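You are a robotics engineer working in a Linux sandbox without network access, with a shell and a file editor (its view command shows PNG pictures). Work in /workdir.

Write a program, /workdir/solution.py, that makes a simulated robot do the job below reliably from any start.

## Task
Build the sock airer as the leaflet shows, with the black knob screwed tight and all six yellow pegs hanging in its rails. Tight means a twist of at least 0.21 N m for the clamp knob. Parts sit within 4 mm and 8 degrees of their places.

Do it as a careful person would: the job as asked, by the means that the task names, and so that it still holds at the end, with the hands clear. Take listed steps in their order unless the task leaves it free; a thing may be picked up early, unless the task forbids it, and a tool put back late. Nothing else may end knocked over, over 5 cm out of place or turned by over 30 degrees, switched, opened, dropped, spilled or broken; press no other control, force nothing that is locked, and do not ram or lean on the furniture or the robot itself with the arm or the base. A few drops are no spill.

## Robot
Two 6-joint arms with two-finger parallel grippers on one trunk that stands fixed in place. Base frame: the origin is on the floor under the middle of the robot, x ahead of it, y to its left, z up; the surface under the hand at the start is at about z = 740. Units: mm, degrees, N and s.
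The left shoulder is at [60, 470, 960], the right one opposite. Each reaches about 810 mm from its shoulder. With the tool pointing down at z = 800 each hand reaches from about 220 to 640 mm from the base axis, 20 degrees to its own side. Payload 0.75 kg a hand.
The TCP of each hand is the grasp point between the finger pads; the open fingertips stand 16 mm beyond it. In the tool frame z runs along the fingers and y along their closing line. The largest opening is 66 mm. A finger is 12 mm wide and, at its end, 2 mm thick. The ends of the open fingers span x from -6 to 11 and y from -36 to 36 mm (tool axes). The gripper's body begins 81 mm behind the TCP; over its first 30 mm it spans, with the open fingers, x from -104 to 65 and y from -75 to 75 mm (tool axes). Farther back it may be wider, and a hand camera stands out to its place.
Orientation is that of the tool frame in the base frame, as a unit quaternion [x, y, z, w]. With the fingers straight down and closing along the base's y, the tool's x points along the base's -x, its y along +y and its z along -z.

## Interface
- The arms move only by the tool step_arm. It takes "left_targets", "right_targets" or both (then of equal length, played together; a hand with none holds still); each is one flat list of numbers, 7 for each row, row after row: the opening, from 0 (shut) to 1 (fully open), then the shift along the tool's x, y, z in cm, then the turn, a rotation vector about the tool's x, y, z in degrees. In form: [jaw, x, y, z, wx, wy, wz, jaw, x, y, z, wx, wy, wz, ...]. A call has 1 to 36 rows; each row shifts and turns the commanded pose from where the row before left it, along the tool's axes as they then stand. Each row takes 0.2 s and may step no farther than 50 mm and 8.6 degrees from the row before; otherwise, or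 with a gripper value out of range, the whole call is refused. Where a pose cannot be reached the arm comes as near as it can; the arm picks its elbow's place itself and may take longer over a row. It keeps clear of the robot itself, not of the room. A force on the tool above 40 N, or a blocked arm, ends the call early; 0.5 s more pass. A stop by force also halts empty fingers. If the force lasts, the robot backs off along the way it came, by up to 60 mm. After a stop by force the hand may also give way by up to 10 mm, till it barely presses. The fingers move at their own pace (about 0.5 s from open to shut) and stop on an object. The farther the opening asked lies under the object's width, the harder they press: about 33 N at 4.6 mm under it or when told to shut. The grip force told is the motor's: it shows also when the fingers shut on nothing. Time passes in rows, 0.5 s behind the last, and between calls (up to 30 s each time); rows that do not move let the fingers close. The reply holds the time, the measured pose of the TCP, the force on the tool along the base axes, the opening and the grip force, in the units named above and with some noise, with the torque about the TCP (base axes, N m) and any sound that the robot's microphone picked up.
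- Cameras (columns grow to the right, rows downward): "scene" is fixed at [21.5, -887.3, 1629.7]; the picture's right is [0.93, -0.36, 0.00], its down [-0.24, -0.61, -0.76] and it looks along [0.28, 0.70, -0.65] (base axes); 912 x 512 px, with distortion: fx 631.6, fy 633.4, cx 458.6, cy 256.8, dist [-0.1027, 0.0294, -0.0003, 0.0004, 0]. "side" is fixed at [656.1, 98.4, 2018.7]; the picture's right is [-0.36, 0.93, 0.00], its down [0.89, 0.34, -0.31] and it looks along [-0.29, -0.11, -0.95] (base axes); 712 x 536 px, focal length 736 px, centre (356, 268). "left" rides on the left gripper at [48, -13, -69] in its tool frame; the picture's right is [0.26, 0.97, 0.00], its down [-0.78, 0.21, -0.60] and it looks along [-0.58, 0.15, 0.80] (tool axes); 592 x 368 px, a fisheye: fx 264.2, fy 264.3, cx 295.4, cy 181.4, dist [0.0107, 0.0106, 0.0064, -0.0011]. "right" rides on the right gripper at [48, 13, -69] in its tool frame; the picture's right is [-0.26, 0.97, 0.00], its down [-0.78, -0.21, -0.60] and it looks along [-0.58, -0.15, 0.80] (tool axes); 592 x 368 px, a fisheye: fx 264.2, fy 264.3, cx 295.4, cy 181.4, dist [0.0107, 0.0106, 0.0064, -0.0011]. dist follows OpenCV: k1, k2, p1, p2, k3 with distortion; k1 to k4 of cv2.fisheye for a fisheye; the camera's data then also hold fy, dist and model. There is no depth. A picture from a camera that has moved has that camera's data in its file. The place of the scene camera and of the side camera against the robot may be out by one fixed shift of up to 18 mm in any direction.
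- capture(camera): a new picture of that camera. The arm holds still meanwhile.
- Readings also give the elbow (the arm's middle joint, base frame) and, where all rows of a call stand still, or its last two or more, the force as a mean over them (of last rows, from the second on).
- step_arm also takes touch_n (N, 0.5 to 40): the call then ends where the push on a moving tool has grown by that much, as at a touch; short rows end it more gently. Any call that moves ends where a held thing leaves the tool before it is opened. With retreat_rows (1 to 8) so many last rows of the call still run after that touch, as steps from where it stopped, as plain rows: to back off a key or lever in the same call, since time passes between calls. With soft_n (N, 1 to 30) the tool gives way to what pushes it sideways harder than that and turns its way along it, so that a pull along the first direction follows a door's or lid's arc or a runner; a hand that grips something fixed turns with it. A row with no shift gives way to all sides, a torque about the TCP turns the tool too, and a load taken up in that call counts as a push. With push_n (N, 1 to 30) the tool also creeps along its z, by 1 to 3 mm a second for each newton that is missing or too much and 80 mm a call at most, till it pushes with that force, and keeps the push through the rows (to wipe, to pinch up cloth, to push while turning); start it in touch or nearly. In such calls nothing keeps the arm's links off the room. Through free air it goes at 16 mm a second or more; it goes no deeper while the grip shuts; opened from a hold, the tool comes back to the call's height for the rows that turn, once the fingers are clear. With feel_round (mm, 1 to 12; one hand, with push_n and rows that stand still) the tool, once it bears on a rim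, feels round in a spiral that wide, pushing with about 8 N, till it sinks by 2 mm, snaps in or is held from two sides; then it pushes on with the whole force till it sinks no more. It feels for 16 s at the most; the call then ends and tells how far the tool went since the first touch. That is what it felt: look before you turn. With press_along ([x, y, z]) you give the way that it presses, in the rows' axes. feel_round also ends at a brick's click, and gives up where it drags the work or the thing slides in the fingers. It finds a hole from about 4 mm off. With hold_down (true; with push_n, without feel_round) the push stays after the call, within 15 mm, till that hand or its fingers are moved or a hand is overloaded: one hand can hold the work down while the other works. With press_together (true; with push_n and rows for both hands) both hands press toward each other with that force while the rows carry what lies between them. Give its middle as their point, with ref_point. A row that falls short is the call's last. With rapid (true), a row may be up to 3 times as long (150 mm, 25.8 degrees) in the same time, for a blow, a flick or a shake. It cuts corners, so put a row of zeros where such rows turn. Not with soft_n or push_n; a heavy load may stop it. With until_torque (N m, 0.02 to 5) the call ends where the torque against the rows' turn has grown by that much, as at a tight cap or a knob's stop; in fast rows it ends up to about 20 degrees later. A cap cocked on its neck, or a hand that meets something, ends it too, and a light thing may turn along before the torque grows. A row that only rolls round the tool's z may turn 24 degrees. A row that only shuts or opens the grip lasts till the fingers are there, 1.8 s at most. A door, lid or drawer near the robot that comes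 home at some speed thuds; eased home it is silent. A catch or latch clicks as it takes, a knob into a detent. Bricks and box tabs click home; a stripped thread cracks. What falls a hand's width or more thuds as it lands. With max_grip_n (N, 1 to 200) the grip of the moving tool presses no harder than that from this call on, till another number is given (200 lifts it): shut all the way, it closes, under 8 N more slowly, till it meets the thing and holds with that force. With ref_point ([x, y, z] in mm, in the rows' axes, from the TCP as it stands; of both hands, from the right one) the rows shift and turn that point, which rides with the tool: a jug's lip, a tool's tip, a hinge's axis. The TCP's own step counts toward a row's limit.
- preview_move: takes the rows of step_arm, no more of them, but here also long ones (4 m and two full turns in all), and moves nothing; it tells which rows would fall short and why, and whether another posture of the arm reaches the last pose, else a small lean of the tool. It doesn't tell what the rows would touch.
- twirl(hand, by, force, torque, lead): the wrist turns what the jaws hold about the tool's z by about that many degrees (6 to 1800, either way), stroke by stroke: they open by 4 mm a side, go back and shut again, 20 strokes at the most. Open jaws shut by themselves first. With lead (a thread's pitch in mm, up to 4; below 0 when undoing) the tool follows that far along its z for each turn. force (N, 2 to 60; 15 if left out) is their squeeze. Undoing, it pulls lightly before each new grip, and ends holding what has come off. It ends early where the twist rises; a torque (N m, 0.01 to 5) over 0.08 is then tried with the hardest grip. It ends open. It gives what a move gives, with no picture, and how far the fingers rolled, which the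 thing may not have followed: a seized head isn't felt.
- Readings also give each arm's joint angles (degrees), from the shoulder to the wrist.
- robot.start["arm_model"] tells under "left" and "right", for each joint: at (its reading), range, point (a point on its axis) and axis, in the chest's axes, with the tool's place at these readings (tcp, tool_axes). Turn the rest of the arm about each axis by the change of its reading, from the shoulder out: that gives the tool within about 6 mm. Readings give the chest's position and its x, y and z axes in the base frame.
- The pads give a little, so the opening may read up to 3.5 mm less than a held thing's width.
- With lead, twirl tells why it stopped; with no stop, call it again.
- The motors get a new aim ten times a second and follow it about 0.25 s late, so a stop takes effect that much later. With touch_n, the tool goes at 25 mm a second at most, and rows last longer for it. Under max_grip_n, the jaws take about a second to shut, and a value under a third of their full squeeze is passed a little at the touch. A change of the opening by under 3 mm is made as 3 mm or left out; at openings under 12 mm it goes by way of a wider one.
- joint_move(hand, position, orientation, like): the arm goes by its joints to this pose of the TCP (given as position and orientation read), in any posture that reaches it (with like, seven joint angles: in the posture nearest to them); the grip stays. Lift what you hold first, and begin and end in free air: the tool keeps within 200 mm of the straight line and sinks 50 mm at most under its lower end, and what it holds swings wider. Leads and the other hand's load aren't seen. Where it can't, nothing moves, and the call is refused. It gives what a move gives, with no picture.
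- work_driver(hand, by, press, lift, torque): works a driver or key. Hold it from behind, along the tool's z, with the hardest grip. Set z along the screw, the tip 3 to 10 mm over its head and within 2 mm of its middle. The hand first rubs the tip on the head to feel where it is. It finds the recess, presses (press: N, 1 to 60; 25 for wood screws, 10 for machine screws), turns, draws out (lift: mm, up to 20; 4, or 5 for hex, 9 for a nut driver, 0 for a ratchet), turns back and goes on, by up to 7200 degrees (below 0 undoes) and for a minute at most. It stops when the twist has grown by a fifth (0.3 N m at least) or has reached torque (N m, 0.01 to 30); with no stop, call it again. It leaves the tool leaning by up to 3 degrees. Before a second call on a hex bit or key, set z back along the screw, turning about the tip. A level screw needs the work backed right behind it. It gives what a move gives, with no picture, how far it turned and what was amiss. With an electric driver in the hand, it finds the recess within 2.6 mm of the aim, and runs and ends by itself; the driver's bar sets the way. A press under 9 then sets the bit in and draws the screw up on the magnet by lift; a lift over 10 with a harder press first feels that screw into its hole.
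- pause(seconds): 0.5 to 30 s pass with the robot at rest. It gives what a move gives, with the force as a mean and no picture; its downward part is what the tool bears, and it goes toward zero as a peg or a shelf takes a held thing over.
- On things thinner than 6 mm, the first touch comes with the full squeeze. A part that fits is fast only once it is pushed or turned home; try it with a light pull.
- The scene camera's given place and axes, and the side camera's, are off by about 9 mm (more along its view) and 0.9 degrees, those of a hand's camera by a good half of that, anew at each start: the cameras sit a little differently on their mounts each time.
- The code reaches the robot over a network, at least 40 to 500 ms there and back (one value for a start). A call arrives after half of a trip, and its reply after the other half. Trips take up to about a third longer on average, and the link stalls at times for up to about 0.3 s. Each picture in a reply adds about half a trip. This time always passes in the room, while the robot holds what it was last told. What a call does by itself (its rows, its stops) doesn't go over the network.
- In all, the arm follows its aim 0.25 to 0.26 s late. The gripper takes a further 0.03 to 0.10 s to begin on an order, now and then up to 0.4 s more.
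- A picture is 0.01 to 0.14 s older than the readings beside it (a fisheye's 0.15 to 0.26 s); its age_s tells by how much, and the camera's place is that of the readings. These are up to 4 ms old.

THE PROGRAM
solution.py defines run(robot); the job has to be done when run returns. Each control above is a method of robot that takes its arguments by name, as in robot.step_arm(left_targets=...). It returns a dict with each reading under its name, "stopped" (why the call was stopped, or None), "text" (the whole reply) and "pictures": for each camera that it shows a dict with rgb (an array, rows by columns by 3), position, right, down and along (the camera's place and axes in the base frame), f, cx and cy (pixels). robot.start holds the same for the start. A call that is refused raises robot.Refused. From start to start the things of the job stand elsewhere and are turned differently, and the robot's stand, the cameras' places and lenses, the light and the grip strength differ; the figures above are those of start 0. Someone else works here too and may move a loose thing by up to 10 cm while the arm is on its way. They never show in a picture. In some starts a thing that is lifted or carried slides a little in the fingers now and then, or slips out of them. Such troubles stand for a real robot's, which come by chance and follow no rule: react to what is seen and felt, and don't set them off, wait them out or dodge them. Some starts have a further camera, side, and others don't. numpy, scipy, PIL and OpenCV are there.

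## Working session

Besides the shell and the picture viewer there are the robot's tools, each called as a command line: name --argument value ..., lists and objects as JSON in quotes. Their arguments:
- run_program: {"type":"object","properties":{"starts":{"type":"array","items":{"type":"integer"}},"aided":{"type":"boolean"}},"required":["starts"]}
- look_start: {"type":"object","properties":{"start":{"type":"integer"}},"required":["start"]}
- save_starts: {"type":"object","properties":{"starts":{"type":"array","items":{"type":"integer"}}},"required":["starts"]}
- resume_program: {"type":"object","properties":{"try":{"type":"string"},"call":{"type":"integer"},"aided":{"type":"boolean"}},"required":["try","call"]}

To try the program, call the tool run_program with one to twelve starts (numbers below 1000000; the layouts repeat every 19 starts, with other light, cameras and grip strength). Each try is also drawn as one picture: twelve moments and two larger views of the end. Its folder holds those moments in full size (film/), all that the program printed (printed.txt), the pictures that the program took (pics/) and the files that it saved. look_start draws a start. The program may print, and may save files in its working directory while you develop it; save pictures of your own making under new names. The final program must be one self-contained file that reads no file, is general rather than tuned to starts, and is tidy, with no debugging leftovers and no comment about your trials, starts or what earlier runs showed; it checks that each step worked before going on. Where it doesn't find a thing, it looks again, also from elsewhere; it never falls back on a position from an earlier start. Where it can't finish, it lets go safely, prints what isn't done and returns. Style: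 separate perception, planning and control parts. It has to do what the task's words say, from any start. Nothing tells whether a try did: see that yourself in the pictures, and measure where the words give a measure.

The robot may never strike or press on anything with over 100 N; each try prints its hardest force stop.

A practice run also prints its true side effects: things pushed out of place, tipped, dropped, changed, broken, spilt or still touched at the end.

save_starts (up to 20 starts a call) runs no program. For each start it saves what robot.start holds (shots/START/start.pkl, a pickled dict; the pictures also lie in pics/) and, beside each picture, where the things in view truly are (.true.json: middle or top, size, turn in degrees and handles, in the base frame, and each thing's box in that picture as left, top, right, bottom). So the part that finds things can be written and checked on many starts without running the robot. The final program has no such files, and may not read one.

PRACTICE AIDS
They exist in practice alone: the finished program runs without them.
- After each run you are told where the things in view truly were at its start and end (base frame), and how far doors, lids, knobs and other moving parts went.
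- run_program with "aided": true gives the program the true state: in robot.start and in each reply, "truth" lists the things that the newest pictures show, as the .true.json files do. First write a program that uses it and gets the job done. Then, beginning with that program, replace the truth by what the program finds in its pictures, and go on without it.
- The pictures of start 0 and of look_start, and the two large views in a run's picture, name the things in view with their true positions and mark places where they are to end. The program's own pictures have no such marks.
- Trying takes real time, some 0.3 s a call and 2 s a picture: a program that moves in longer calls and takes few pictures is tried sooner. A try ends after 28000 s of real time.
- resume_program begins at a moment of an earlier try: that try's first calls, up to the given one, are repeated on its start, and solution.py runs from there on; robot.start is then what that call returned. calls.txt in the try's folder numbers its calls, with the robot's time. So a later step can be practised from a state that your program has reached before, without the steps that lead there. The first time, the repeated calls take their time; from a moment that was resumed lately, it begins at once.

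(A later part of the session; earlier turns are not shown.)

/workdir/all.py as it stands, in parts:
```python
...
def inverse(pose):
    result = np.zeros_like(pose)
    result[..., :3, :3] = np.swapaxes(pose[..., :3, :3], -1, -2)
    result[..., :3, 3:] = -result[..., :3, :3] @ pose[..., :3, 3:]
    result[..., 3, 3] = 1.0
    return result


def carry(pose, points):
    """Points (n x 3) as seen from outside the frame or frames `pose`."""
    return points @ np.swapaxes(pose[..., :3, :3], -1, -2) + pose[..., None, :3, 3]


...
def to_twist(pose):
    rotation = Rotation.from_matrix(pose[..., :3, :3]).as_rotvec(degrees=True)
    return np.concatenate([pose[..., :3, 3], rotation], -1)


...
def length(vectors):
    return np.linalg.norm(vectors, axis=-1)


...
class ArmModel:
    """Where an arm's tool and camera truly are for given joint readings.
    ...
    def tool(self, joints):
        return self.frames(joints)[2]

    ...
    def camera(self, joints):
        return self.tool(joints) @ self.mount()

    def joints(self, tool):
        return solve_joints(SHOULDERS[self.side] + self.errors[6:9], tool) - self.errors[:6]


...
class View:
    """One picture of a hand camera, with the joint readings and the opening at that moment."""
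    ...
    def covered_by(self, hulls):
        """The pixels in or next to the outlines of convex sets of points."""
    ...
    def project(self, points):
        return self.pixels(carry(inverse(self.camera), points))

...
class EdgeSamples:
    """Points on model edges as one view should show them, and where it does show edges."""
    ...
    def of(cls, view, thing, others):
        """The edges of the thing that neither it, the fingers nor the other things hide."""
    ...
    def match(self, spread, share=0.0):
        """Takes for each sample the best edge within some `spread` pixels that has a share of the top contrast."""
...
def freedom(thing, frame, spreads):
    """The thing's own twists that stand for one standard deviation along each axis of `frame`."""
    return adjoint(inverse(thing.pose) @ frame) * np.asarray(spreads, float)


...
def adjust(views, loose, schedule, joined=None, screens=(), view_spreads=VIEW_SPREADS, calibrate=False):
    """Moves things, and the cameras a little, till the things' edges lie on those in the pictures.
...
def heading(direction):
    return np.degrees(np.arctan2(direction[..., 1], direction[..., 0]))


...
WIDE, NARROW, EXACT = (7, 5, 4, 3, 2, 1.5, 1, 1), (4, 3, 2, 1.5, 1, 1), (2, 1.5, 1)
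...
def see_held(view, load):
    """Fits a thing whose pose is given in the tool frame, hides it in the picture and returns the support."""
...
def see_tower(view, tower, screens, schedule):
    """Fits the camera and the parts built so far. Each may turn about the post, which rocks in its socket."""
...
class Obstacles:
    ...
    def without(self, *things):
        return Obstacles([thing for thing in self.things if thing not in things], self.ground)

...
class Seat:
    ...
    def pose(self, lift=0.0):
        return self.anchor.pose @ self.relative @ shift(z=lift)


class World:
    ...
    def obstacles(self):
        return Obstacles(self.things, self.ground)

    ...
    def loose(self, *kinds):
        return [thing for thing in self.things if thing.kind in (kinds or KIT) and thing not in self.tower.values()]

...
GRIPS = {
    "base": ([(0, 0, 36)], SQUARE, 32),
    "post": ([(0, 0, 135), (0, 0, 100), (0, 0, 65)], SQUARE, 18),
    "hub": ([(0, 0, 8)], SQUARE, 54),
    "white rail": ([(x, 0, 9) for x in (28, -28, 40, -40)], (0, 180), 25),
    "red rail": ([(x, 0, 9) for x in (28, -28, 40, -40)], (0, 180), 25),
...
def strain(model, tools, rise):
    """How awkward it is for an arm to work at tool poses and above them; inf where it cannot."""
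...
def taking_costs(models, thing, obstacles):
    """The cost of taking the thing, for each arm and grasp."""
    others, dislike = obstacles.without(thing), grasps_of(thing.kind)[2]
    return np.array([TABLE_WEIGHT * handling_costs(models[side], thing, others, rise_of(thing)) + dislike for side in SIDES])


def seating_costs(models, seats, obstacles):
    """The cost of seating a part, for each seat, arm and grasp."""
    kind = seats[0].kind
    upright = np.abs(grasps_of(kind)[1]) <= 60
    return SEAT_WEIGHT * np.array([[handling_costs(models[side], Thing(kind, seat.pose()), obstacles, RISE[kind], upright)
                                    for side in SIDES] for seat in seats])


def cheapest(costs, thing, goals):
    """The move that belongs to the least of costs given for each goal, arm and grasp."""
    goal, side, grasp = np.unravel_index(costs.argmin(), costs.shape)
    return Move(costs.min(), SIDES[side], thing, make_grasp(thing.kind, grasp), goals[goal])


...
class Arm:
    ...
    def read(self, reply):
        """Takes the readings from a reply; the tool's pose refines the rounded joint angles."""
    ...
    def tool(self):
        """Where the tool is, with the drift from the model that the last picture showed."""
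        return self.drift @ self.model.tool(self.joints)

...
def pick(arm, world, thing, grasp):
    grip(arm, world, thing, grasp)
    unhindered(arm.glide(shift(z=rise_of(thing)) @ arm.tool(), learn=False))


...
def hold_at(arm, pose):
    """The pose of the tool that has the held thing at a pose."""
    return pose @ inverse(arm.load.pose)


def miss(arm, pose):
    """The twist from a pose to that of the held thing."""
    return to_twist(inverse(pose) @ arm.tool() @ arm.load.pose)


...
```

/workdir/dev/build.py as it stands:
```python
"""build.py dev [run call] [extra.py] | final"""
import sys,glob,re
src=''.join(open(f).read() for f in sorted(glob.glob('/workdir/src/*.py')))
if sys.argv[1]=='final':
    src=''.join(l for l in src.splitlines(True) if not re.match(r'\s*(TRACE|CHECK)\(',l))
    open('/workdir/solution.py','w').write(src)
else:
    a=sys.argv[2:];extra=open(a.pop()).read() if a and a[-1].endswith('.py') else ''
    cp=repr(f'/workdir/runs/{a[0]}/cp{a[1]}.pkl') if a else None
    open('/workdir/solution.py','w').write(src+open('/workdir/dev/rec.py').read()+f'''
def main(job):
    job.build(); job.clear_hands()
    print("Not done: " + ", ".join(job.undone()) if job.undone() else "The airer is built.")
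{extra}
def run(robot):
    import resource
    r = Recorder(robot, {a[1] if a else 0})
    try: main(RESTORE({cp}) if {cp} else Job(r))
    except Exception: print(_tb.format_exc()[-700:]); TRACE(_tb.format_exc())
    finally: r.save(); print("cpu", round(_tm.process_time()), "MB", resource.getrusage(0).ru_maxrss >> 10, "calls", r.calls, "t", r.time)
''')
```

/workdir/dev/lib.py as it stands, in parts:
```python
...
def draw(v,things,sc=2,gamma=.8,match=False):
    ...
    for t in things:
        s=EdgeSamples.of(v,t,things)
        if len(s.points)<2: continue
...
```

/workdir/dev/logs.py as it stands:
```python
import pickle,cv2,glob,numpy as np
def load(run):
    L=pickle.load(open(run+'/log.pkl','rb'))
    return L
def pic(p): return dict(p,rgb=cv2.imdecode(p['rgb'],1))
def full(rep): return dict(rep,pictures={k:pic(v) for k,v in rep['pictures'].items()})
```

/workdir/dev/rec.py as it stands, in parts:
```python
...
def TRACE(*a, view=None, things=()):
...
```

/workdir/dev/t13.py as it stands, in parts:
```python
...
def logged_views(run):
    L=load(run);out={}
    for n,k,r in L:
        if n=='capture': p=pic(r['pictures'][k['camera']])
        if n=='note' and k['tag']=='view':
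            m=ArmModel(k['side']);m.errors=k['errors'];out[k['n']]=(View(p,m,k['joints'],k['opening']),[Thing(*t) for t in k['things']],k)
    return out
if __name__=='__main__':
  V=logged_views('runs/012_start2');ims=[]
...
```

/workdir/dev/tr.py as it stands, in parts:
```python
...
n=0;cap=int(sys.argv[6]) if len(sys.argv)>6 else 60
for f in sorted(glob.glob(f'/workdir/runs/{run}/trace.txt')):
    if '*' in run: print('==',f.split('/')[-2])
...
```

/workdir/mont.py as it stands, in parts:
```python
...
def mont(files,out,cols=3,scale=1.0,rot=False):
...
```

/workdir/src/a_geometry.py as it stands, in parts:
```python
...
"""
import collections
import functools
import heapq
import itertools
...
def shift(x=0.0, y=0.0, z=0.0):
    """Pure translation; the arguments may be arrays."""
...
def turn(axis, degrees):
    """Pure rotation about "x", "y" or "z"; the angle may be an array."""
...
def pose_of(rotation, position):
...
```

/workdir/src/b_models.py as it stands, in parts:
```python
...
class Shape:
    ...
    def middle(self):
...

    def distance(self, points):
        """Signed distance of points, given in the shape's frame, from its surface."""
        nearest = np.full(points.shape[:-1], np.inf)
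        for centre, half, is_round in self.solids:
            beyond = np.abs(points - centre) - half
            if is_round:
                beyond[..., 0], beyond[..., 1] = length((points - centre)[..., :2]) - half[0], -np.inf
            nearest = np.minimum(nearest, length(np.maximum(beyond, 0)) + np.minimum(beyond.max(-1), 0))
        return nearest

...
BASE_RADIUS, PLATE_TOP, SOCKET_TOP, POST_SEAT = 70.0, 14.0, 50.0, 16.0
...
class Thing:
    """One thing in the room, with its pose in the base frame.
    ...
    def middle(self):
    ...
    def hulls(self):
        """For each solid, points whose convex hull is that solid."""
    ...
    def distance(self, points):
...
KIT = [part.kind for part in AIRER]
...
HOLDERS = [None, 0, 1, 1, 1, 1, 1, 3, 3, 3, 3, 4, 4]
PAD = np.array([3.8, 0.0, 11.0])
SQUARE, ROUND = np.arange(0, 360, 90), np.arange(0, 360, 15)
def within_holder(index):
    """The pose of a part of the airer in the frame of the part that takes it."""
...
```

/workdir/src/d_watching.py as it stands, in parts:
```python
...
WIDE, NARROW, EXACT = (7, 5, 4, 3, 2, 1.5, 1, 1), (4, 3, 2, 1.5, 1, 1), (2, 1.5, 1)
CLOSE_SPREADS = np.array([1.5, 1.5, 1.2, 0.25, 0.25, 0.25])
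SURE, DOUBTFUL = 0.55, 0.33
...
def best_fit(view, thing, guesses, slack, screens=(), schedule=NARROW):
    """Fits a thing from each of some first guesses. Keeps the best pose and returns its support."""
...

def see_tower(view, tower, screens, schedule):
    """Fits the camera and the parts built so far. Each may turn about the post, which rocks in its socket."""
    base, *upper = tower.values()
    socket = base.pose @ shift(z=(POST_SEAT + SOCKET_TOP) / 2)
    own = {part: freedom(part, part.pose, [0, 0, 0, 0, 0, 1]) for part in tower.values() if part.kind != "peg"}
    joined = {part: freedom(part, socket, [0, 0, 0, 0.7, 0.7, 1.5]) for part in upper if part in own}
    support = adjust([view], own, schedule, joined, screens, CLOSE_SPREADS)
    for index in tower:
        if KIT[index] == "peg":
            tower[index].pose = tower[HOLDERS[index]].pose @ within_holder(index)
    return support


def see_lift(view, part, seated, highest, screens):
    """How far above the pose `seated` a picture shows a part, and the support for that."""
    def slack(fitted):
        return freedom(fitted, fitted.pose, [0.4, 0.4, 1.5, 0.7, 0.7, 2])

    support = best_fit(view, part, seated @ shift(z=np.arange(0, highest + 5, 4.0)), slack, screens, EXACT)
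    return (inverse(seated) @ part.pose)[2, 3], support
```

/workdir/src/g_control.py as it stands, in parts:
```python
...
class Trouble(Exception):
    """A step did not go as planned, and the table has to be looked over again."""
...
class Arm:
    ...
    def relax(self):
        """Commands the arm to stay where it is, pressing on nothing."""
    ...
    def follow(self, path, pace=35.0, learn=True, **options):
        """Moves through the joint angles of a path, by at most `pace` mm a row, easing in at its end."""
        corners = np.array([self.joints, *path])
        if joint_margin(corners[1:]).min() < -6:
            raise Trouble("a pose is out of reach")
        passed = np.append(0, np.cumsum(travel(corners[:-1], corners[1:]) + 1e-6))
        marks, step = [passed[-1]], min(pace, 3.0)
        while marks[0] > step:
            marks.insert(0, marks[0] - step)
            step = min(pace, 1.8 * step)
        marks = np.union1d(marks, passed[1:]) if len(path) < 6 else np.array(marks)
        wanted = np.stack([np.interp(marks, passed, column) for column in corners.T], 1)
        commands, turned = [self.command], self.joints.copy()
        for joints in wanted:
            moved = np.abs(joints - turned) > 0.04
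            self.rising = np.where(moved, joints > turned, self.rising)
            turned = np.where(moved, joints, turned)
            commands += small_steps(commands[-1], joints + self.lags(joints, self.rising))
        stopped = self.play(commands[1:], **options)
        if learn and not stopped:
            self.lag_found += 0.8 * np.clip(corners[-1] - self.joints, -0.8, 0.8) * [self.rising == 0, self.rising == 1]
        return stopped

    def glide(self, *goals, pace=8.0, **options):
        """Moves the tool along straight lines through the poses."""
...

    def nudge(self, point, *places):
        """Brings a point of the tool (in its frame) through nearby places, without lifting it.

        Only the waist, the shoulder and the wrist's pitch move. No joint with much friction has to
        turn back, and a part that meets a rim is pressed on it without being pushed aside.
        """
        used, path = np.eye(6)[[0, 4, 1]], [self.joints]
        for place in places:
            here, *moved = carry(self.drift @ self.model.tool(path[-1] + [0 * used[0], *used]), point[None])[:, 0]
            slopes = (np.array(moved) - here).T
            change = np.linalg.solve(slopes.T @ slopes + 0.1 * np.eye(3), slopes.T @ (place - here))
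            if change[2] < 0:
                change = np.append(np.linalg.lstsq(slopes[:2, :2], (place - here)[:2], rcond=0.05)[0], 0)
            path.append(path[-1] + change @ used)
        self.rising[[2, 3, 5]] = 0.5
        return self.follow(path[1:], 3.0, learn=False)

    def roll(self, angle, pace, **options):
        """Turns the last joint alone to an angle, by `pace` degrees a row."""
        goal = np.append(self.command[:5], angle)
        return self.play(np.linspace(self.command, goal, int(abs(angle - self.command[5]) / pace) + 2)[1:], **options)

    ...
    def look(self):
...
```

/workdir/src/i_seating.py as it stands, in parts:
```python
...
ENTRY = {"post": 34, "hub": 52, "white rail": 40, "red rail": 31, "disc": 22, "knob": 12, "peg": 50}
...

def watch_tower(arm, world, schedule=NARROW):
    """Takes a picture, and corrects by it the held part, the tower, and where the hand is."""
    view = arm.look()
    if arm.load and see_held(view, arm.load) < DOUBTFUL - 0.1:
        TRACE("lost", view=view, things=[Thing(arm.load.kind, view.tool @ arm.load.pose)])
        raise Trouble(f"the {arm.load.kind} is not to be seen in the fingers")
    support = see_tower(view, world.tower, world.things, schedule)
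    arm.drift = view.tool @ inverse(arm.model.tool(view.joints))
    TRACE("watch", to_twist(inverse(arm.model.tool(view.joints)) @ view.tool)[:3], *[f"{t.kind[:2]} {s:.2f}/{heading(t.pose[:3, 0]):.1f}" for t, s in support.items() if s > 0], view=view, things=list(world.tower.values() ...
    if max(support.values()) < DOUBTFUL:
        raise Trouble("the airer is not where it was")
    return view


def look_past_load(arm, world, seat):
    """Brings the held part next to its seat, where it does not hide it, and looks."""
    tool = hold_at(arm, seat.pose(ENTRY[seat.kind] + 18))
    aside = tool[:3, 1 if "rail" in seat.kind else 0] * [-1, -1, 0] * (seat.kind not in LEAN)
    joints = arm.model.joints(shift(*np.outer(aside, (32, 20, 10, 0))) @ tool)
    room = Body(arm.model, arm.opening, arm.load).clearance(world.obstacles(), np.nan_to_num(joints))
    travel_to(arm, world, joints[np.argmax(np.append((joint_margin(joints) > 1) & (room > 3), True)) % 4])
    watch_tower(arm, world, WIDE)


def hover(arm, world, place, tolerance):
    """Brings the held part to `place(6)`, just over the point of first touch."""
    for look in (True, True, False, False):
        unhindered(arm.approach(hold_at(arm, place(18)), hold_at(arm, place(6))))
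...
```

View /workdir/view/a.png

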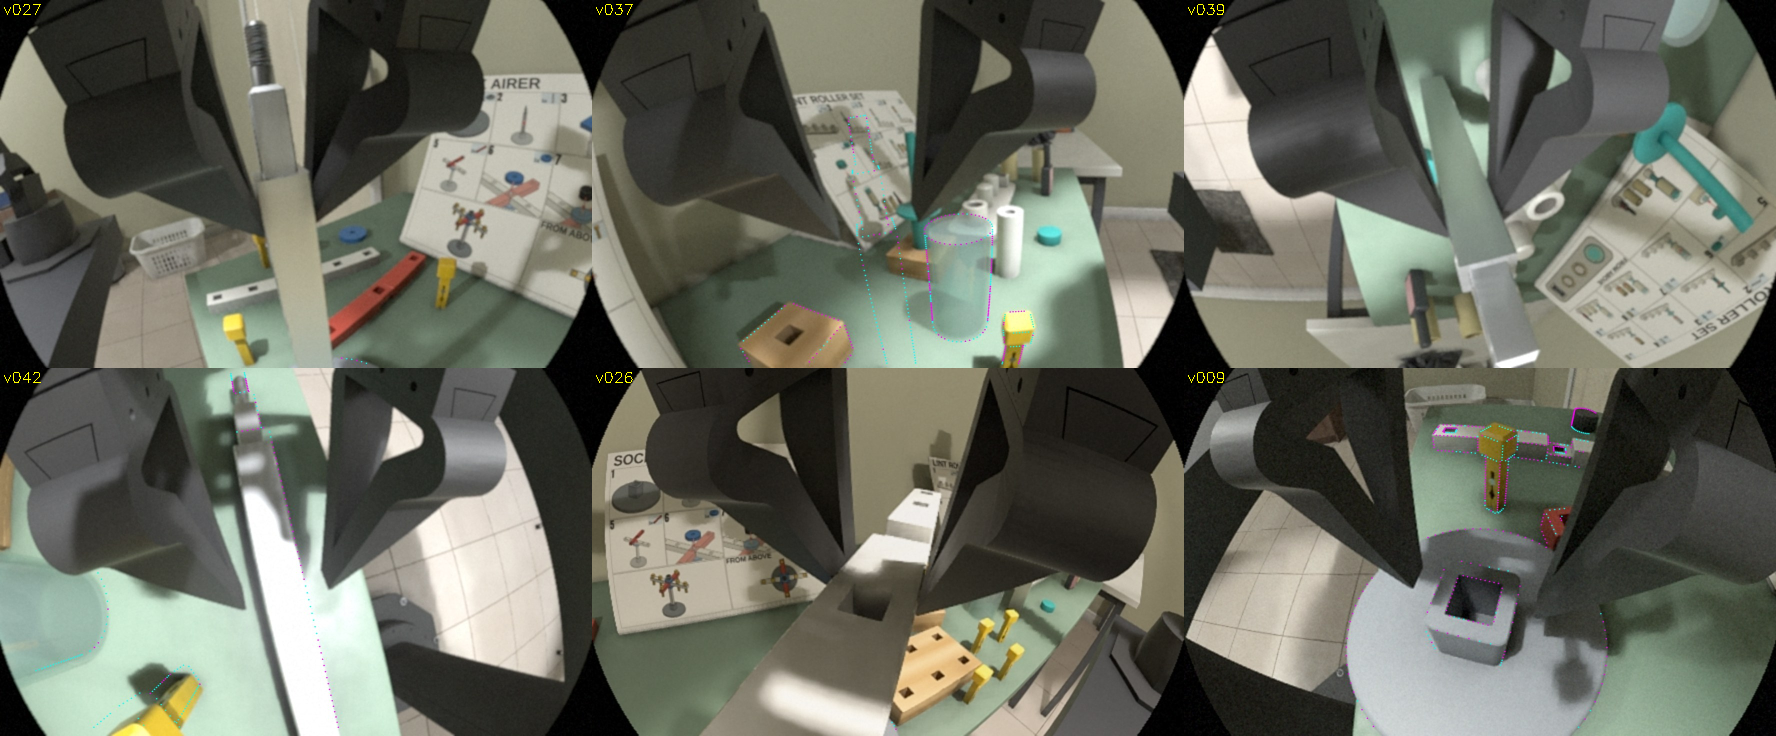

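```bash
cd /workdir; cat > dev/t20.py <<'E'
exec(open('/workdir/dev/t13.py').read().split("if __name__")[0])
import re
def watch_views(run):
    tags={int(m[2]):int(m[1]) for l in open(run+'/trace.txt') for m in [re.match(r'\s*(\d+).* watch .*\[v(\d+)\]',l)] if m}
    L=load(run)
    for n,k,r in L:
        if n=='capture': p=r['pictures'][k['camera']]
        if n=='note' and k['tag']=='view' and k['n'] in tags:
            m=ArmModel(k['side']);m.errors=k['errors'];v=View(pic(p),m,k['joints'],k['opening']);th=[Thing(*t) for t in k['things']];held=None
            last=th[-1]
            if len(th)>1 and last.distance(carry(k['tool'],PAD[None]))[0]<1 and k['opening']<np.max(GRIPS[last.kind][2])+2:
                held=th.pop();held.pose=v.tool@inverse(k['tool'])@held.pose;v.hidden|=v.covered_by(held.hulls())
            tower={}
            for t in th:
                if t.kind=='peg':
                    i=min(range(7,13),key=lambda i:length((tower[HOLDERS[i]].pose@within_holder(i))[:3,3]-t.pose[:3,3]))
                else: i=KIT.index(t.kind)
                tower[i]=t
            yield k['n'],tags[k['n']],v,tower,held
if __name__=='__main__':
    rows=collections.defaultdict(list)
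    for run in ('024_start2','024_start8'):
        for n,c,v,tower,held in watch_views('runs/'+run):
            if run[-1]=='2' and 460<c<600: continue
            s=see_tower(v,tower,[],NARROW)
            for t in tower.values():
                if t in s: rows[t.kind].append((EdgeSamples.of(v,t,list(tower.values())).worth.sum(),s[t],n))
    for k,r in rows.items():
        r=np.array(r)
        for lo,hi in((5,15),(15,30),(30,60),(60,999)):
            x=r[(r[:,0]>lo)&(r[:,0]<=hi)]
            if len(x): print(k,lo,len(x),np.percentile(x[:,1],[0,10,50,90]),x[x[:,1].argmin(),2])
E
export OMP_NUM_THREADS=1; time python dev/t20.py
```

```text
base 5 31 [0.04 0.39 0.6  0.72] 35.0
base 15 38 [0.37 0.44 0.6  0.82] 101.0
base 30 63 [0.49 0.57 0.69 0.75] 107.0
base 60 19 [0.4  0.46 0.61 0.76] 35.0
post 5 6 [0.62 0.62 0.65 0.73] 32.0
post 15 9 [0.43 0.45 0.73 0.81] 43.0
post 30 8 [0.19 0.28 0.52 0.64] 72.0
post 60 5 [0.48 0.5  0.54 0.56] 35.0
hub 5 37 [0.33 0.41 0.52 0.68] 121.0
hub 15 5 [0.21 0.24 0.52 0.68] 76.0
white rail 5 2 [0.33 0.36 0.48 0.6 ] 159.0
white rail 15 18 [0.46 0.5  0.68 0.76] 157.0
white rail 30 48 [0.36 0.45 0.57 0.77] 121.0
white rail 60 63 [0.37 0.54 0.75 0.83] 105.0
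red rail 5 3 [0.43 0.47 0.63 0.71] 108.0
red rail 15 20 [0.35 0.38 0.63 0.73] 127.0
red rail 30 54 [0.29 0.36 0.68 0.81] 125.0
red rail 60 42 [0.26 0.41 0.7  0.83] 129.0
disc 5 25 [0.31 0.35 0.52 0.59] 127.0
disc 15 28 [0.4  0.45 0.6  0.69] 113.0
disc 30 27 [0.4  0.47 0.61 0.69] 153.0
disc 60 2 [0.51 0.52 0.54 0.57] 72.0
knob 5 2 [0.67 0.67 0.67 0.68] 133.0
knob 15 5 [0.53 0.58 0.68 0.74] 107.0
knob 30 48 [0.3  0.49 0.59 0.68] 152.0
knob 60 17 [0.38 0.42 0.53 0.58] 75.0
real	0m14.611s
user	0m13.990s
sys	0m0.343s
```

```bash
cd /workdir; cat > dev/t21.py <<'E'
exec(open('/workdir/dev/t20.py').read().split("if __name__")[0])
def crop(v,things,point,sc=4,r=(60,50)):
    im=draw(v,things,sc,.8,True);p=v.project(point[None])[0];h,w=im.shape[:2];x,y=int(w-p[0]*sc),int(h-p[1]*sc)
    im=cv2.copyMakeBorder(im,400,400,400,400,0);return im[400+y-r[1]*sc:400+y+r[1]*sc,400+x-r[0]*sc:400+x+r[0]*sc].copy()
if __name__=='__main__':
    ims=[]
    for run,ns in(('024_start2',(105,108,110,117,121,124)),('024_start8',(125,127,129,148,150,157))):
        for n,c,v,tower,held in watch_views('runs/'+run):
            if n in ns:
                s=see_tower(v,tower,[],NARROW);hp=held.pose.copy() if held else None
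                pt=held.pose[:3,3] if held else tower[4].middle()
                im=crop(v,list(tower.values()),pt,3,(70,60));cv2.putText(im,f'{n} w{s[tower[3]]:.2f} r{s[tower[4]]:.2f}',(3,14),0,.5,(0,255,255));ims.append(im)
    mont(ims,'view/a.png',4,1)
E
export OMP_NUM_THREADS=1; python dev/t21.py
```

```text
Traceback (most recent call last):
  File "/workdir/dev/t21.py", line 1, in <module>
    exec(open('/workdir/dev/t20.py').read().split("if __name__")[0])
    ~~~~^^^^^^^^^^^^^^^^^^^^^^^^^^^^^^^^^^^^^^^^^^^^^^^^^^^^^^^^^^^^
  File "<string>", line 1
    exec(open('/workdir/dev/t13.py').read().split("
                                                  ^
SyntaxError: unterminated string literal (detected at line 1)
```

View /workdir/view/a.png

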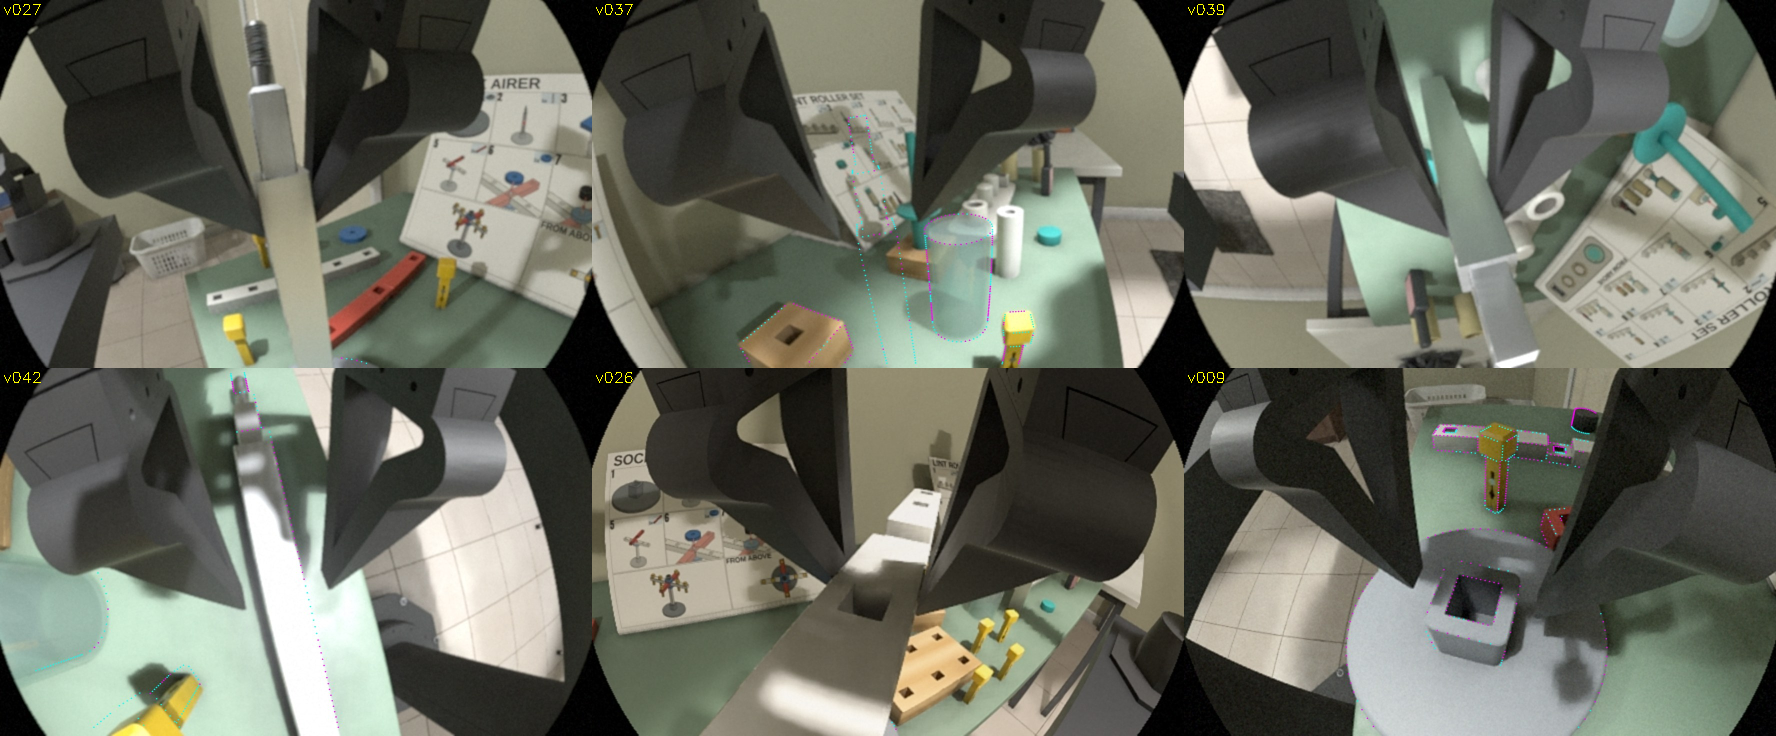

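```bash
cd /workdir; python - <<'E'
a=open('dev/t20.py').read().split('\n',1)[1].split("if __name__")[0]
b=open('dev/t21.py').read().split('\n',1)[1].split("if __name__")[0]
c=open('dev/t13.py').read().split('\n',1)[1].split("if __name__")[0]
open('dev/lib.py','a').write(a+b+c)
for f in('dev/t20.py','dev/t21.py'):
    s=open(f).read();open(f,'w').write("exec(open('/workdir/dev/lib.py').read())\nif __name__"+s.split("\nif __name__")[1])
E
export OMP_NUM_THREADS=1; rm view/a.png; python dev/t21.py
```

```text
(no output)
```

View /workdir/view/a.png

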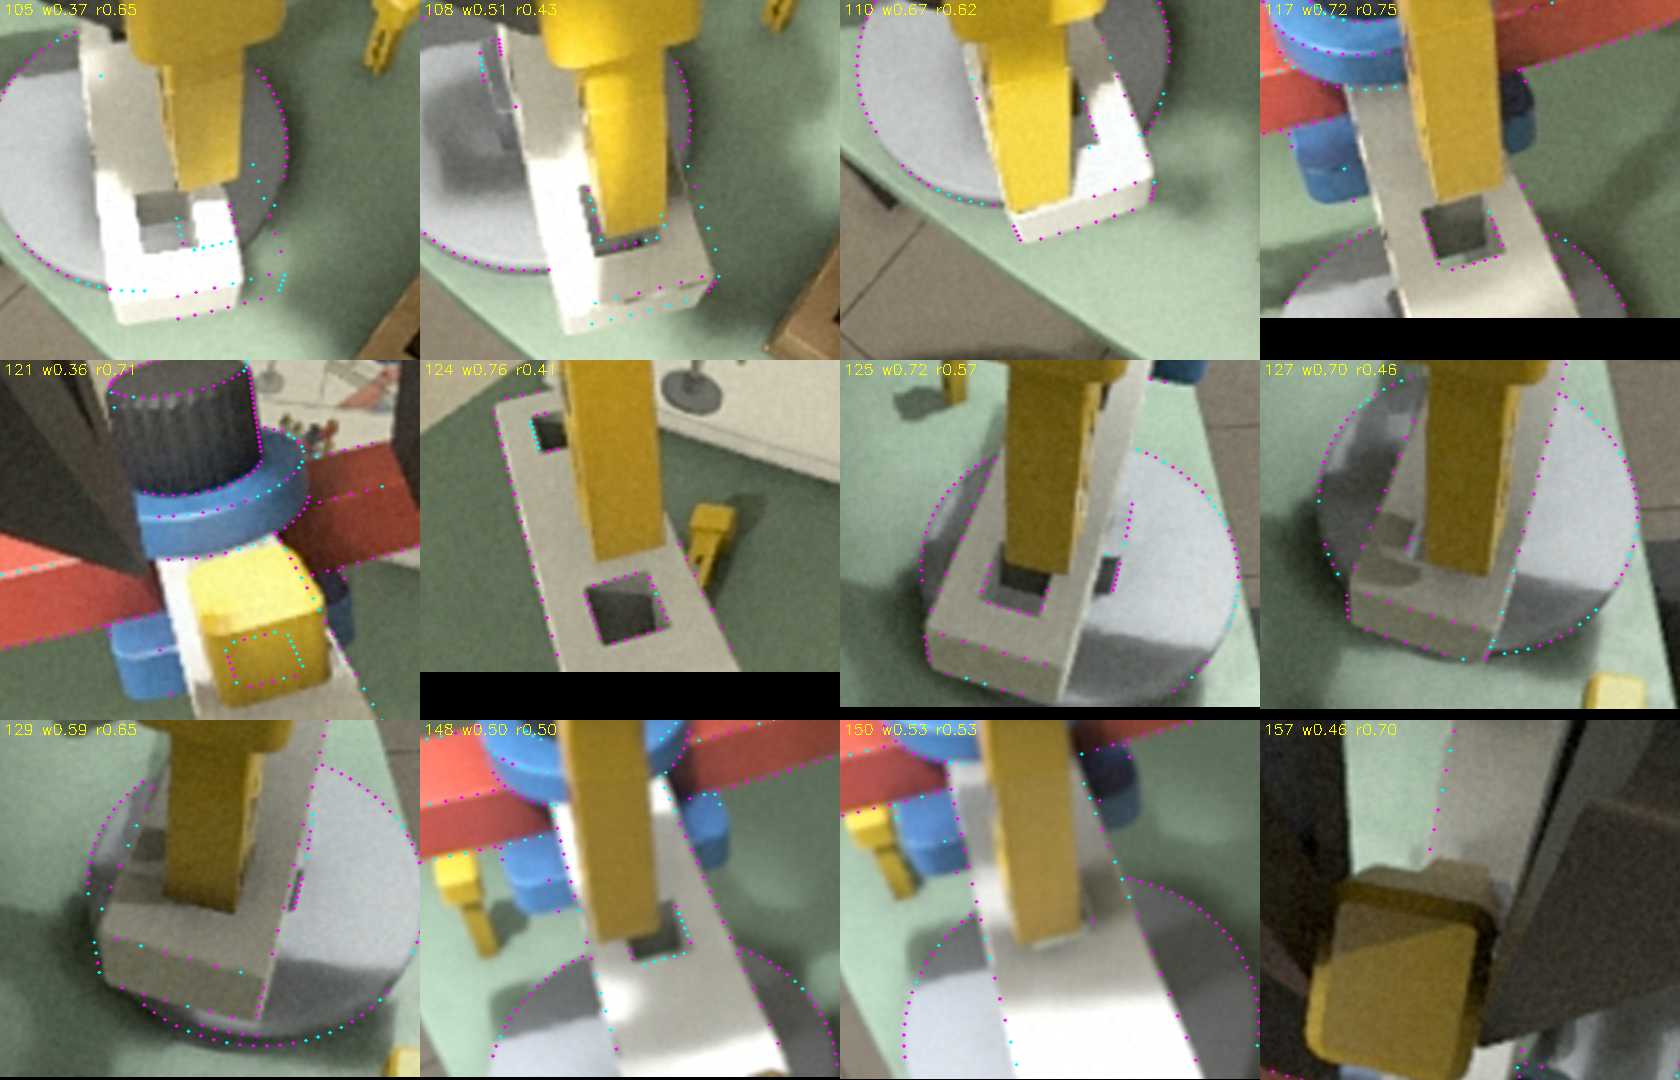

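```bash
cd /workdir; python - <<'E'
def sub(p,a,b,n=1):
    s=open(p).read();assert s.count(a)>=1,(p,a);open(p,'w').write(s.replace(a,b) if n==0 else s.replace(a,b,n))
sub('src/a_geometry.py','import collections\n','import collections\nimport copy\n')
sub('src/b_models.py','''    def distance(self, points):
        return self.shape.distance((points''','''    def around(self, point, radius):
        """A copy of the thing that has only the edges near a point."""
        part, near = copy.copy(self), length(carry(self.pose, self.shape.edges[:, 0]) - point) < radius
        part.shape = copy.copy(self.shape)
        part.shape.edges, part.shape.hollow = self.shape.edges[near], self.shape.hollow[near]
        return part

    def distance(self, points):
        return self.shape.distance((points''')
s=open('src/d_watching.py').read()
a=s.index('def see_tower');b=s.index('def see_lift')
s=s[:a]+'''def shown(view, things, screens):
    """How much of each thing's outline lies open to a view."""
    return np.array([EdgeSamples.of(view, thing, [*things, *screens]).worth.sum() for thing in things])


def fit_tower(view, parts, screens, schedule):
    """Fits the camera and the parts built so far, and returns each one's support.

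    The whole may shift and turn on the table, the post rocks in its socket, and each part may turn about it.
    """
    base = parts[0]
    socket = base.pose @ shift(z=(POST_SEAT + SOCKET_TOP) / 2)
    own = {part: freedom(part, part.pose, [0, 0, 0, 0, 0, 1]) for part in parts}
    joined = {part: freedom(part, socket, [1, 1, 0, 0.7 * (part is not base), 0.7 * (part is not base), 2]) for part in parts}
    return np.array(list(adjust([view], own, schedule, joined, screens, CLOSE_SPREADS).values()))


def see_tower(view, tower, screens, schedule):
    """Fits the tower, from other first guesses too if it is poorly borne out.

    Returns the support, or None if too little of the tower is in sight.
    """
    parts = [part for part in tower.values() if part.kind != "peg"]
    weights = shown(view, parts, screens) * [4 if "rail" in part.kind else 1 for part in parts]
    if weights.sum() < 12:
        return None
    first, axis, fits = np.array([part.pose for part in parts]), parts[0].pose, []
    slips = [np.eye(4), *turn("z", [3, -3, 6, -6, 10, -10, 15, -15]), *shift(*5 * turn("z", SQUARE)[:, :3, 0].T)]
    for slip in slips:
        for part, pose in zip(parts, axis @ slip @ inverse(axis) @ first):
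            part.pose = pose
        support = np.average(fit_tower(view, parts, screens, NARROW if fits else schedule), weights=weights)
        fits.append((support - 0.04 * bool(fits), [part.pose for part in parts], view.camera, view.tool))
        if fits[-1][0] > SURE + 0.07:
            break
    support, poses, view.camera, view.tool = max(fits, key=lambda fit: fit[0])
    for part, pose in zip(parts, poses if support > DOUBTFUL else first):
        part.pose = pose
    for index in tower:
        if KIT[index] == "peg":
            tower[index].pose = tower[HOLDERS[index]].pose @ within_holder(index)
    return support


def see_detail(view, thing, point, radius, screens):
    """Fits only the edges of a thing near a point. Returns the thing's pose by those, and their support."""
    def slack(fitted):
        return freedom(fitted, pose_of(fitted.pose[:3, :3], point), [1, 1, 0.2, 0.1, 0.1, 1])

    detail = thing.around(point, radius)
    support = best_fit(view, detail, [detail.pose], slack, [other for other in screens if other is not thing])
    return detail.pose, support


'''+s[b:]
open('src/d_watching.py','w').write(s)
E
cat > dev/t22.py <<'E'
exec(open('/workdir/dev/lib.py').read())
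ims=[]
for run,ns in(('024_start2',(78,80,81,105,108)),('024_start8',(127,129,148)),('024_start4',(65,67,91,98))):
    for n,c,v,tower,held in watch_views('runs/'+run):
        if n in ns and held:
            t0=time.time();s=see_tower(v,tower,[],WIDE);t1=time.time()-t0
            i=min(range(7,13),key=lambda i:length((tower[HOLDERS[i]].pose@within_holder(i))[:2,3]-held.pose[:2,3]));r=tower[HOLDERS[i]];pt=(r.pose@within_holder(i)@shift(z=50))[:3,3]
            P,sd=see_detail(v,r,pt,32,list(tower.values()))
            d=carry(P@inverse(r.pose),pt[None])[0]-pt
            im=crop(v,[Thing(r.kind,P).around(pt,32)],pt,3,(70,55));cv2.putText(im,f'{n} {s:.2f} {sd:.2f} {d.round(1)} {t1:.1f}s',(3,14),0,.5,(0,255,255));ims.append(im)
mont(ims,'view/a.png',4,1)
E
export OMP_NUM_THREADS=1; rm view/a.png; python dev/t22.py
```

```text
(no output)
```

View /workdir/view/a.png

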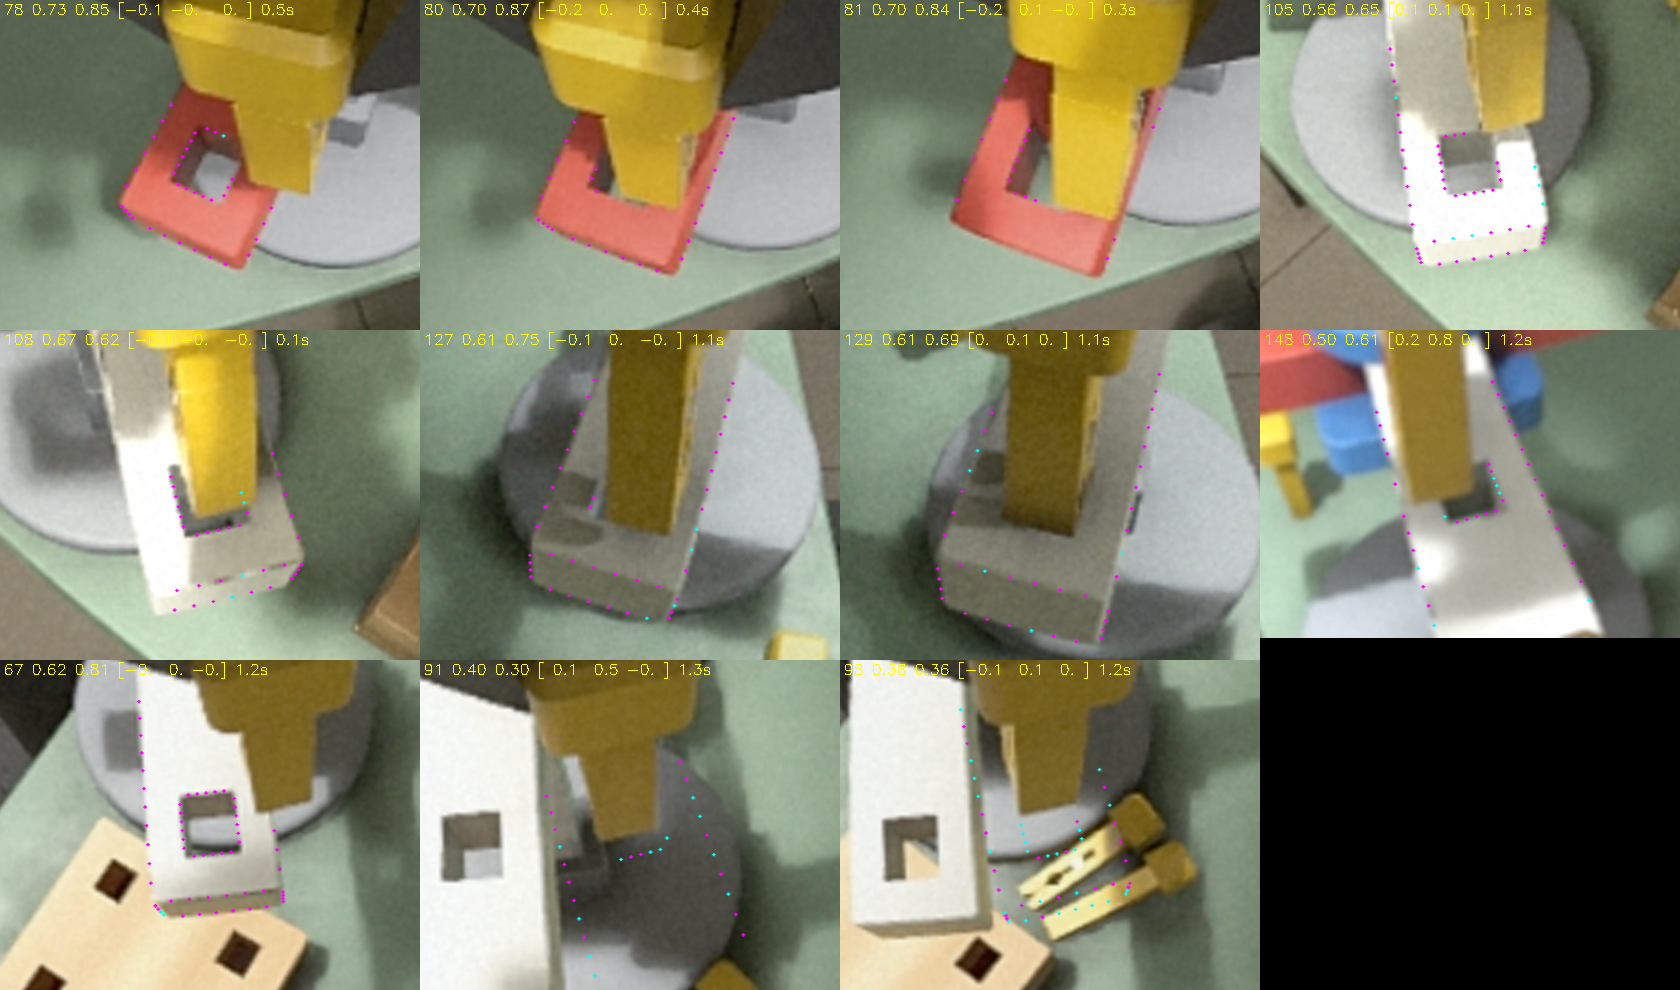

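```bash
cd /workdir; cat > dev/ed.py <<'E'
def sub(p,a,b,n=1):
    p='/workdir/src/'+p if '/' not in p else p
    s=open(p).read();assert s.count(a)>=1,(p,a);open(p,'w').write(s.replace(a,b) if n==0 else s.replace(a,b,n))
def cut(p,start,end,new):
    p='/workdir/src/'+p if '/' not in p else p
    s=open(p).read();a=s.index(start);b=s.index(end,a+1) if end else len(s);open(p,'w').write(s[:a]+new+s[b:])
E
python - <<'E'
exec(open('dev/ed.py').read())
cut('g_control.py','    def nudge(','    def roll(','''    def peck(self, point, place, depth):
        """Lifts a point of the tool (in its frame), brings it over a nearby place, and lowers it past that by `depth`.

        The waist and the wrist's pitch shift it, each with a run-up, and the shoulder alone lowers it.
        So a part that meets a rim is pressed on it without being pushed aside.
        """
        used = np.eye(6)[[0, 4, 1]]
        here, *moved = carry(self.drift @ self.model.tool(self.joints + [0 * used[0], *used]), point[None])[:, 0]
        slopes = (np.array(moved) - here).T
        level = self.joints + np.linalg.solve(slopes, place - here) @ used
        down = used[2] / -slopes[2, 2]
        above = level - 5 * down
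        path = [np.where(used[2], above, self.joints), above + 0.5 * (used[0] + used[1]), above, level + depth * down]
        self.rising[[2, 3, 5]] = 0.5
        return self.follow(path, 4.0, learn=used[0] + used[1])

''')
sub('g_control.py','''        if learn and not stopped:
            self.lag_found += 0.8 * np.clip''','''        if not stopped:
            self.lag_found += 0.8 * learn * np.clip''')
sub('g_control.py','''easing in at its end."""''','''easing in at its end.

        What the joints fall short by is added to their lags; `learn` may also name single joints for that.
        """''')
cut('i_seating.py','def watch_tower','def look_past_load','''def watch_tower(arm, world, schedule=NARROW):
    """Takes a picture, and corrects by it the held part, the tower, and where the hand is."""
    view = arm.look()
    if arm.load and see_held(view, arm.load) < DOUBTFUL - 0.1:
        TRACE("lost", view=view, things=[Thing(arm.load.kind, view.tool @ arm.load.pose)])
        raise Trouble(f"the {arm.load.kind} is not to be seen in the fingers")
    support = see_tower(view, world.tower, world.things, schedule)
    if support is not None:
        arm.drift = view.tool @ inverse(arm.model.tool(view.joints))
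    TRACE("watch", support, to_twist(inverse(arm.model.tool(view.joints)) @ view.tool)[:3], np.array([heading(t.pose[:3, 0]) for t in world.tower.values()][:5]), view=view, things=list(world.tower.values()) + ([Thing(arm.load.kind, view.tool @ arm.load.pose)] if arm.load else []))
    if support is not None and support < DOUBTFUL:
        raise Trouble("the airer is not where it was")
    return view


def watch_tip(arm, world, seat):
    """The twist from the mouth of a hole to the tip of the held part, and the direction in which both were seen."""
    view, mouth = watch_tower(arm, world, WIDE), seat.pose(ENTRY[seat.kind])
    holder, support = see_detail(view, seat.anchor, mouth[:3, 3], 34, world.things)
    if support < SURE - 0.07:
        raise Trouble(f"the hole for the {seat.kind} is not to be seen")
    arm.drift = seat.anchor.pose @ inverse(holder) @ arm.drift
    TRACE("tip", support, miss(arm, mouth))
    return miss(arm, mouth), carry(inverse(mouth), view.camera[None, :3, 3])[0]


''')
E
cat > dev/exC.py <<'E'
def pecks(arm, world, seat, n=8):
    entry = ENTRY[seat.kind]; aim = np.zeros(3)
    hover(arm, world, lambda h: seat.pose(entry + h), 1.5)
    watch_tip(arm, world, seat)
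    for k in range(n):
        mouth = seat.pose(entry)
        arm.peck(arm.load.pose[:3, 3], carry(mouth, aim[None])[0], 4)
        TRACE("pecked", miss(arm, mouth)[:3] - aim, arm.force)
        off, eye = watch_tip(arm, world, seat)
        if off[2] < -2.2: return k
        aim = eye / eye[2] * off[2]
    return None
def feel(arm, world, seat):
    entry = ENTRY[seat.kind]
    hover(arm, world, lambda h: seat.pose(entry + h), 1.5)
    watch_tip(arm, world, seat)
    arm.peck(arm.load.pose[:3, 3], carry(seat.pose(entry), np.append(np.random.uniform(-1.2, 1.2, 2), 0)[None])[0], -1.5)
    TRACE("feel from", miss(arm, seat.pose(entry)))
    rep = arm.robot.step_arm(**{arm.side + "_targets": [0, 0, 0, 0, 0, 0, 0] * 2}, push_n=4, feel_round=2.5, press_along=(-arm.reading[2, :3]).tolist())
    arm.read(rep); arm.relax()
    off, eye = watch_tip(arm, world, seat)
    return 0 if off[2] < -2.2 else None
def main(job):
    world = job.world; arm = job.arms["left"]; np.random.seed(1)
    watch_tower(arm, world, WIDE)
    peg = min(world.loose("peg"), key=lambda t: length(t.middle()[:2] - [522, 266]))
    seats = world.seats(12); ob = world.obstacles()
    move = cheapest(seating_costs(job.models, seats, ob.without(peg)) + taking_costs(job.models, peg, ob), peg, seats)
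    pick(arm, world, peg, move.grasp); out = []
    for how, index in [(pecks, i) for i in (12, 12, 8, 8, 9, 9, 10, 10, 12, 8)] + [(feel, i) for i in (12, 12, 8, 9)]:
        seat = min(world.seats(index), key=lambda s: strain(arm.model, hold_at(arm, s.pose(30)), 30))
        try:
            look_past_load(arm, world, seat)
            k = how(arm, world, seat)
        except Trouble as e: k = str(e)[:12]
        tilt = to_twist(arm.grasp.pose @ arm.load.pose)[3:]
        TRACE("RESULT", how.__name__, index, k, arm.joints.round(), tilt); out.append(k)
        arm.glide(shift(z=14 - miss(arm, seat.pose(50))[2]) @ arm.tool(), learn=False)
    print(out)
E
python dev/build.py dev 024_start2 468 dev/exC.py
```

```text
(no output)
```

resume_program --try "024_start2" --call 468

```text
start 2: the program ran to its end; ended at 1236 s after 71 calls; force stops 0; side effects: pa peg3 is still touched; picture: runs/025_start2/film.png
truly, at the start (base frame, mm): airer base middle [467.0, 68.0, 765.0], turned 174.0 degrees; airer post middle [465.0, -212.0, 847.0], turned -110.0 degrees; square hub middle [454.0, -61.0, 746.0], turned 78.0 degrees; white rail middle [453.0, 297.0, 749.0], turned 35.0 degrees; red rail middle [440.0, 180.0, 749.0], turned 1.0 degrees; sock peg middle [525.0, -128.0, 773.0], turned 135.0 degrees; sock peg middle [284.0, -161.0, 773.0], turned -93.0 degrees; sock peg middle [379.0, -248.0, 773.0], turned -54.0 degrees; sock peg middle [287.0, -102.0, 773.0], turned 61.0 degrees; sock peg middle [495.0, -342.0, 773.0], turned 6.0 degrees; sock peg middle [552.0, -44.0, 773.0], turned 7.0 degrees; round clamp disc middle [329.0, 118.0, 745.0], turned 78.0 degrees; clamp knob middle [343.0, 0.0, 751.0], turned -156.0 degrees; peg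 block middle [355.0, -145.0, 758.0], turned -90.0 degrees; roller cover middle [410.0, -365.0, 793.0], turned 90.0 degrees; post block middle [465.0, -212.0, 760.0], turned -110.0 degrees
truly, at the end (base frame, mm): airer base middle [328.0, 63.0, 765.0], turned 146.0 degrees; airer post middle [330.0, 64.0, 857.0], turned -34.0 degrees; square hub middle [332.0, 64.0, 912.0], turned -37.0 degrees; white rail middle [332.0, 64.0, 927.0], turned -128.0 degrees; red rail middle [332.0, 64.0, 927.0], turned 142.0 degrees; sock peg middle [447.0, 7.0, 773.0], turned 75.0 degrees; sock peg middle [284.0, -161.0, 773.0], turned -93.0 degrees; sock peg middle [379.0, -248.0, 773.0], turned -54.0 degrees; sock peg middle [375.0, 101.0, 968.0], turned 52.0 degrees; sock peg middle [509.0, 206.0, 748.0], turned -73.0 degrees; sock peg middle [552.0, -44.0, 773.0], turned 7.0 degrees; round clamp disc middle [333.0, 65.0, 941.0], turned 137.0 degrees; clamp knob middle [333.0, 64.0, 957.0], turned 25.0 degrees; spool middle [380.0, -460.0, 781.0], turned 90.0 degrees; peg block middle [355.0, -145.0, 758.0], turned -90.0 degrees; roller cover middle [410.0, -365.0, 793.0], turned 90.0 degrees
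truly, parts that move: light switch rocker turns from -7 (shut) to 7 (open) degrees: 7 at the start, 7 to 7 on the way, 7 at the end
Traceback (most recent call last):
  File "solution.py", line 2448, in run
    try: main(RESTORE('/workdir/runs/024_start2/cp468.pkl') if '/workdir/runs/024_start2/cp468.pkl' else Job(r))
         ~~~~^^^^^^^^^^^^^^^^^^^^^^^^^^^^^^^^^^^^^^^^^^^^^^^^^^^^^^^^^^^^^^^^^^^^^^^^^^^^^^^^^^^^^^^^^^^^^^^^^^^
  File "solution.py", line 2440, in main
    tilt = to_twist(arm.grasp.pose @ arm.load.pose)[3:]
                                     ^^^^^^^^^^^^^
AttributeError: 'NoneType' object has no attribute 'pose'

cpu 12 MB 128 calls 539 t 1235.8
```

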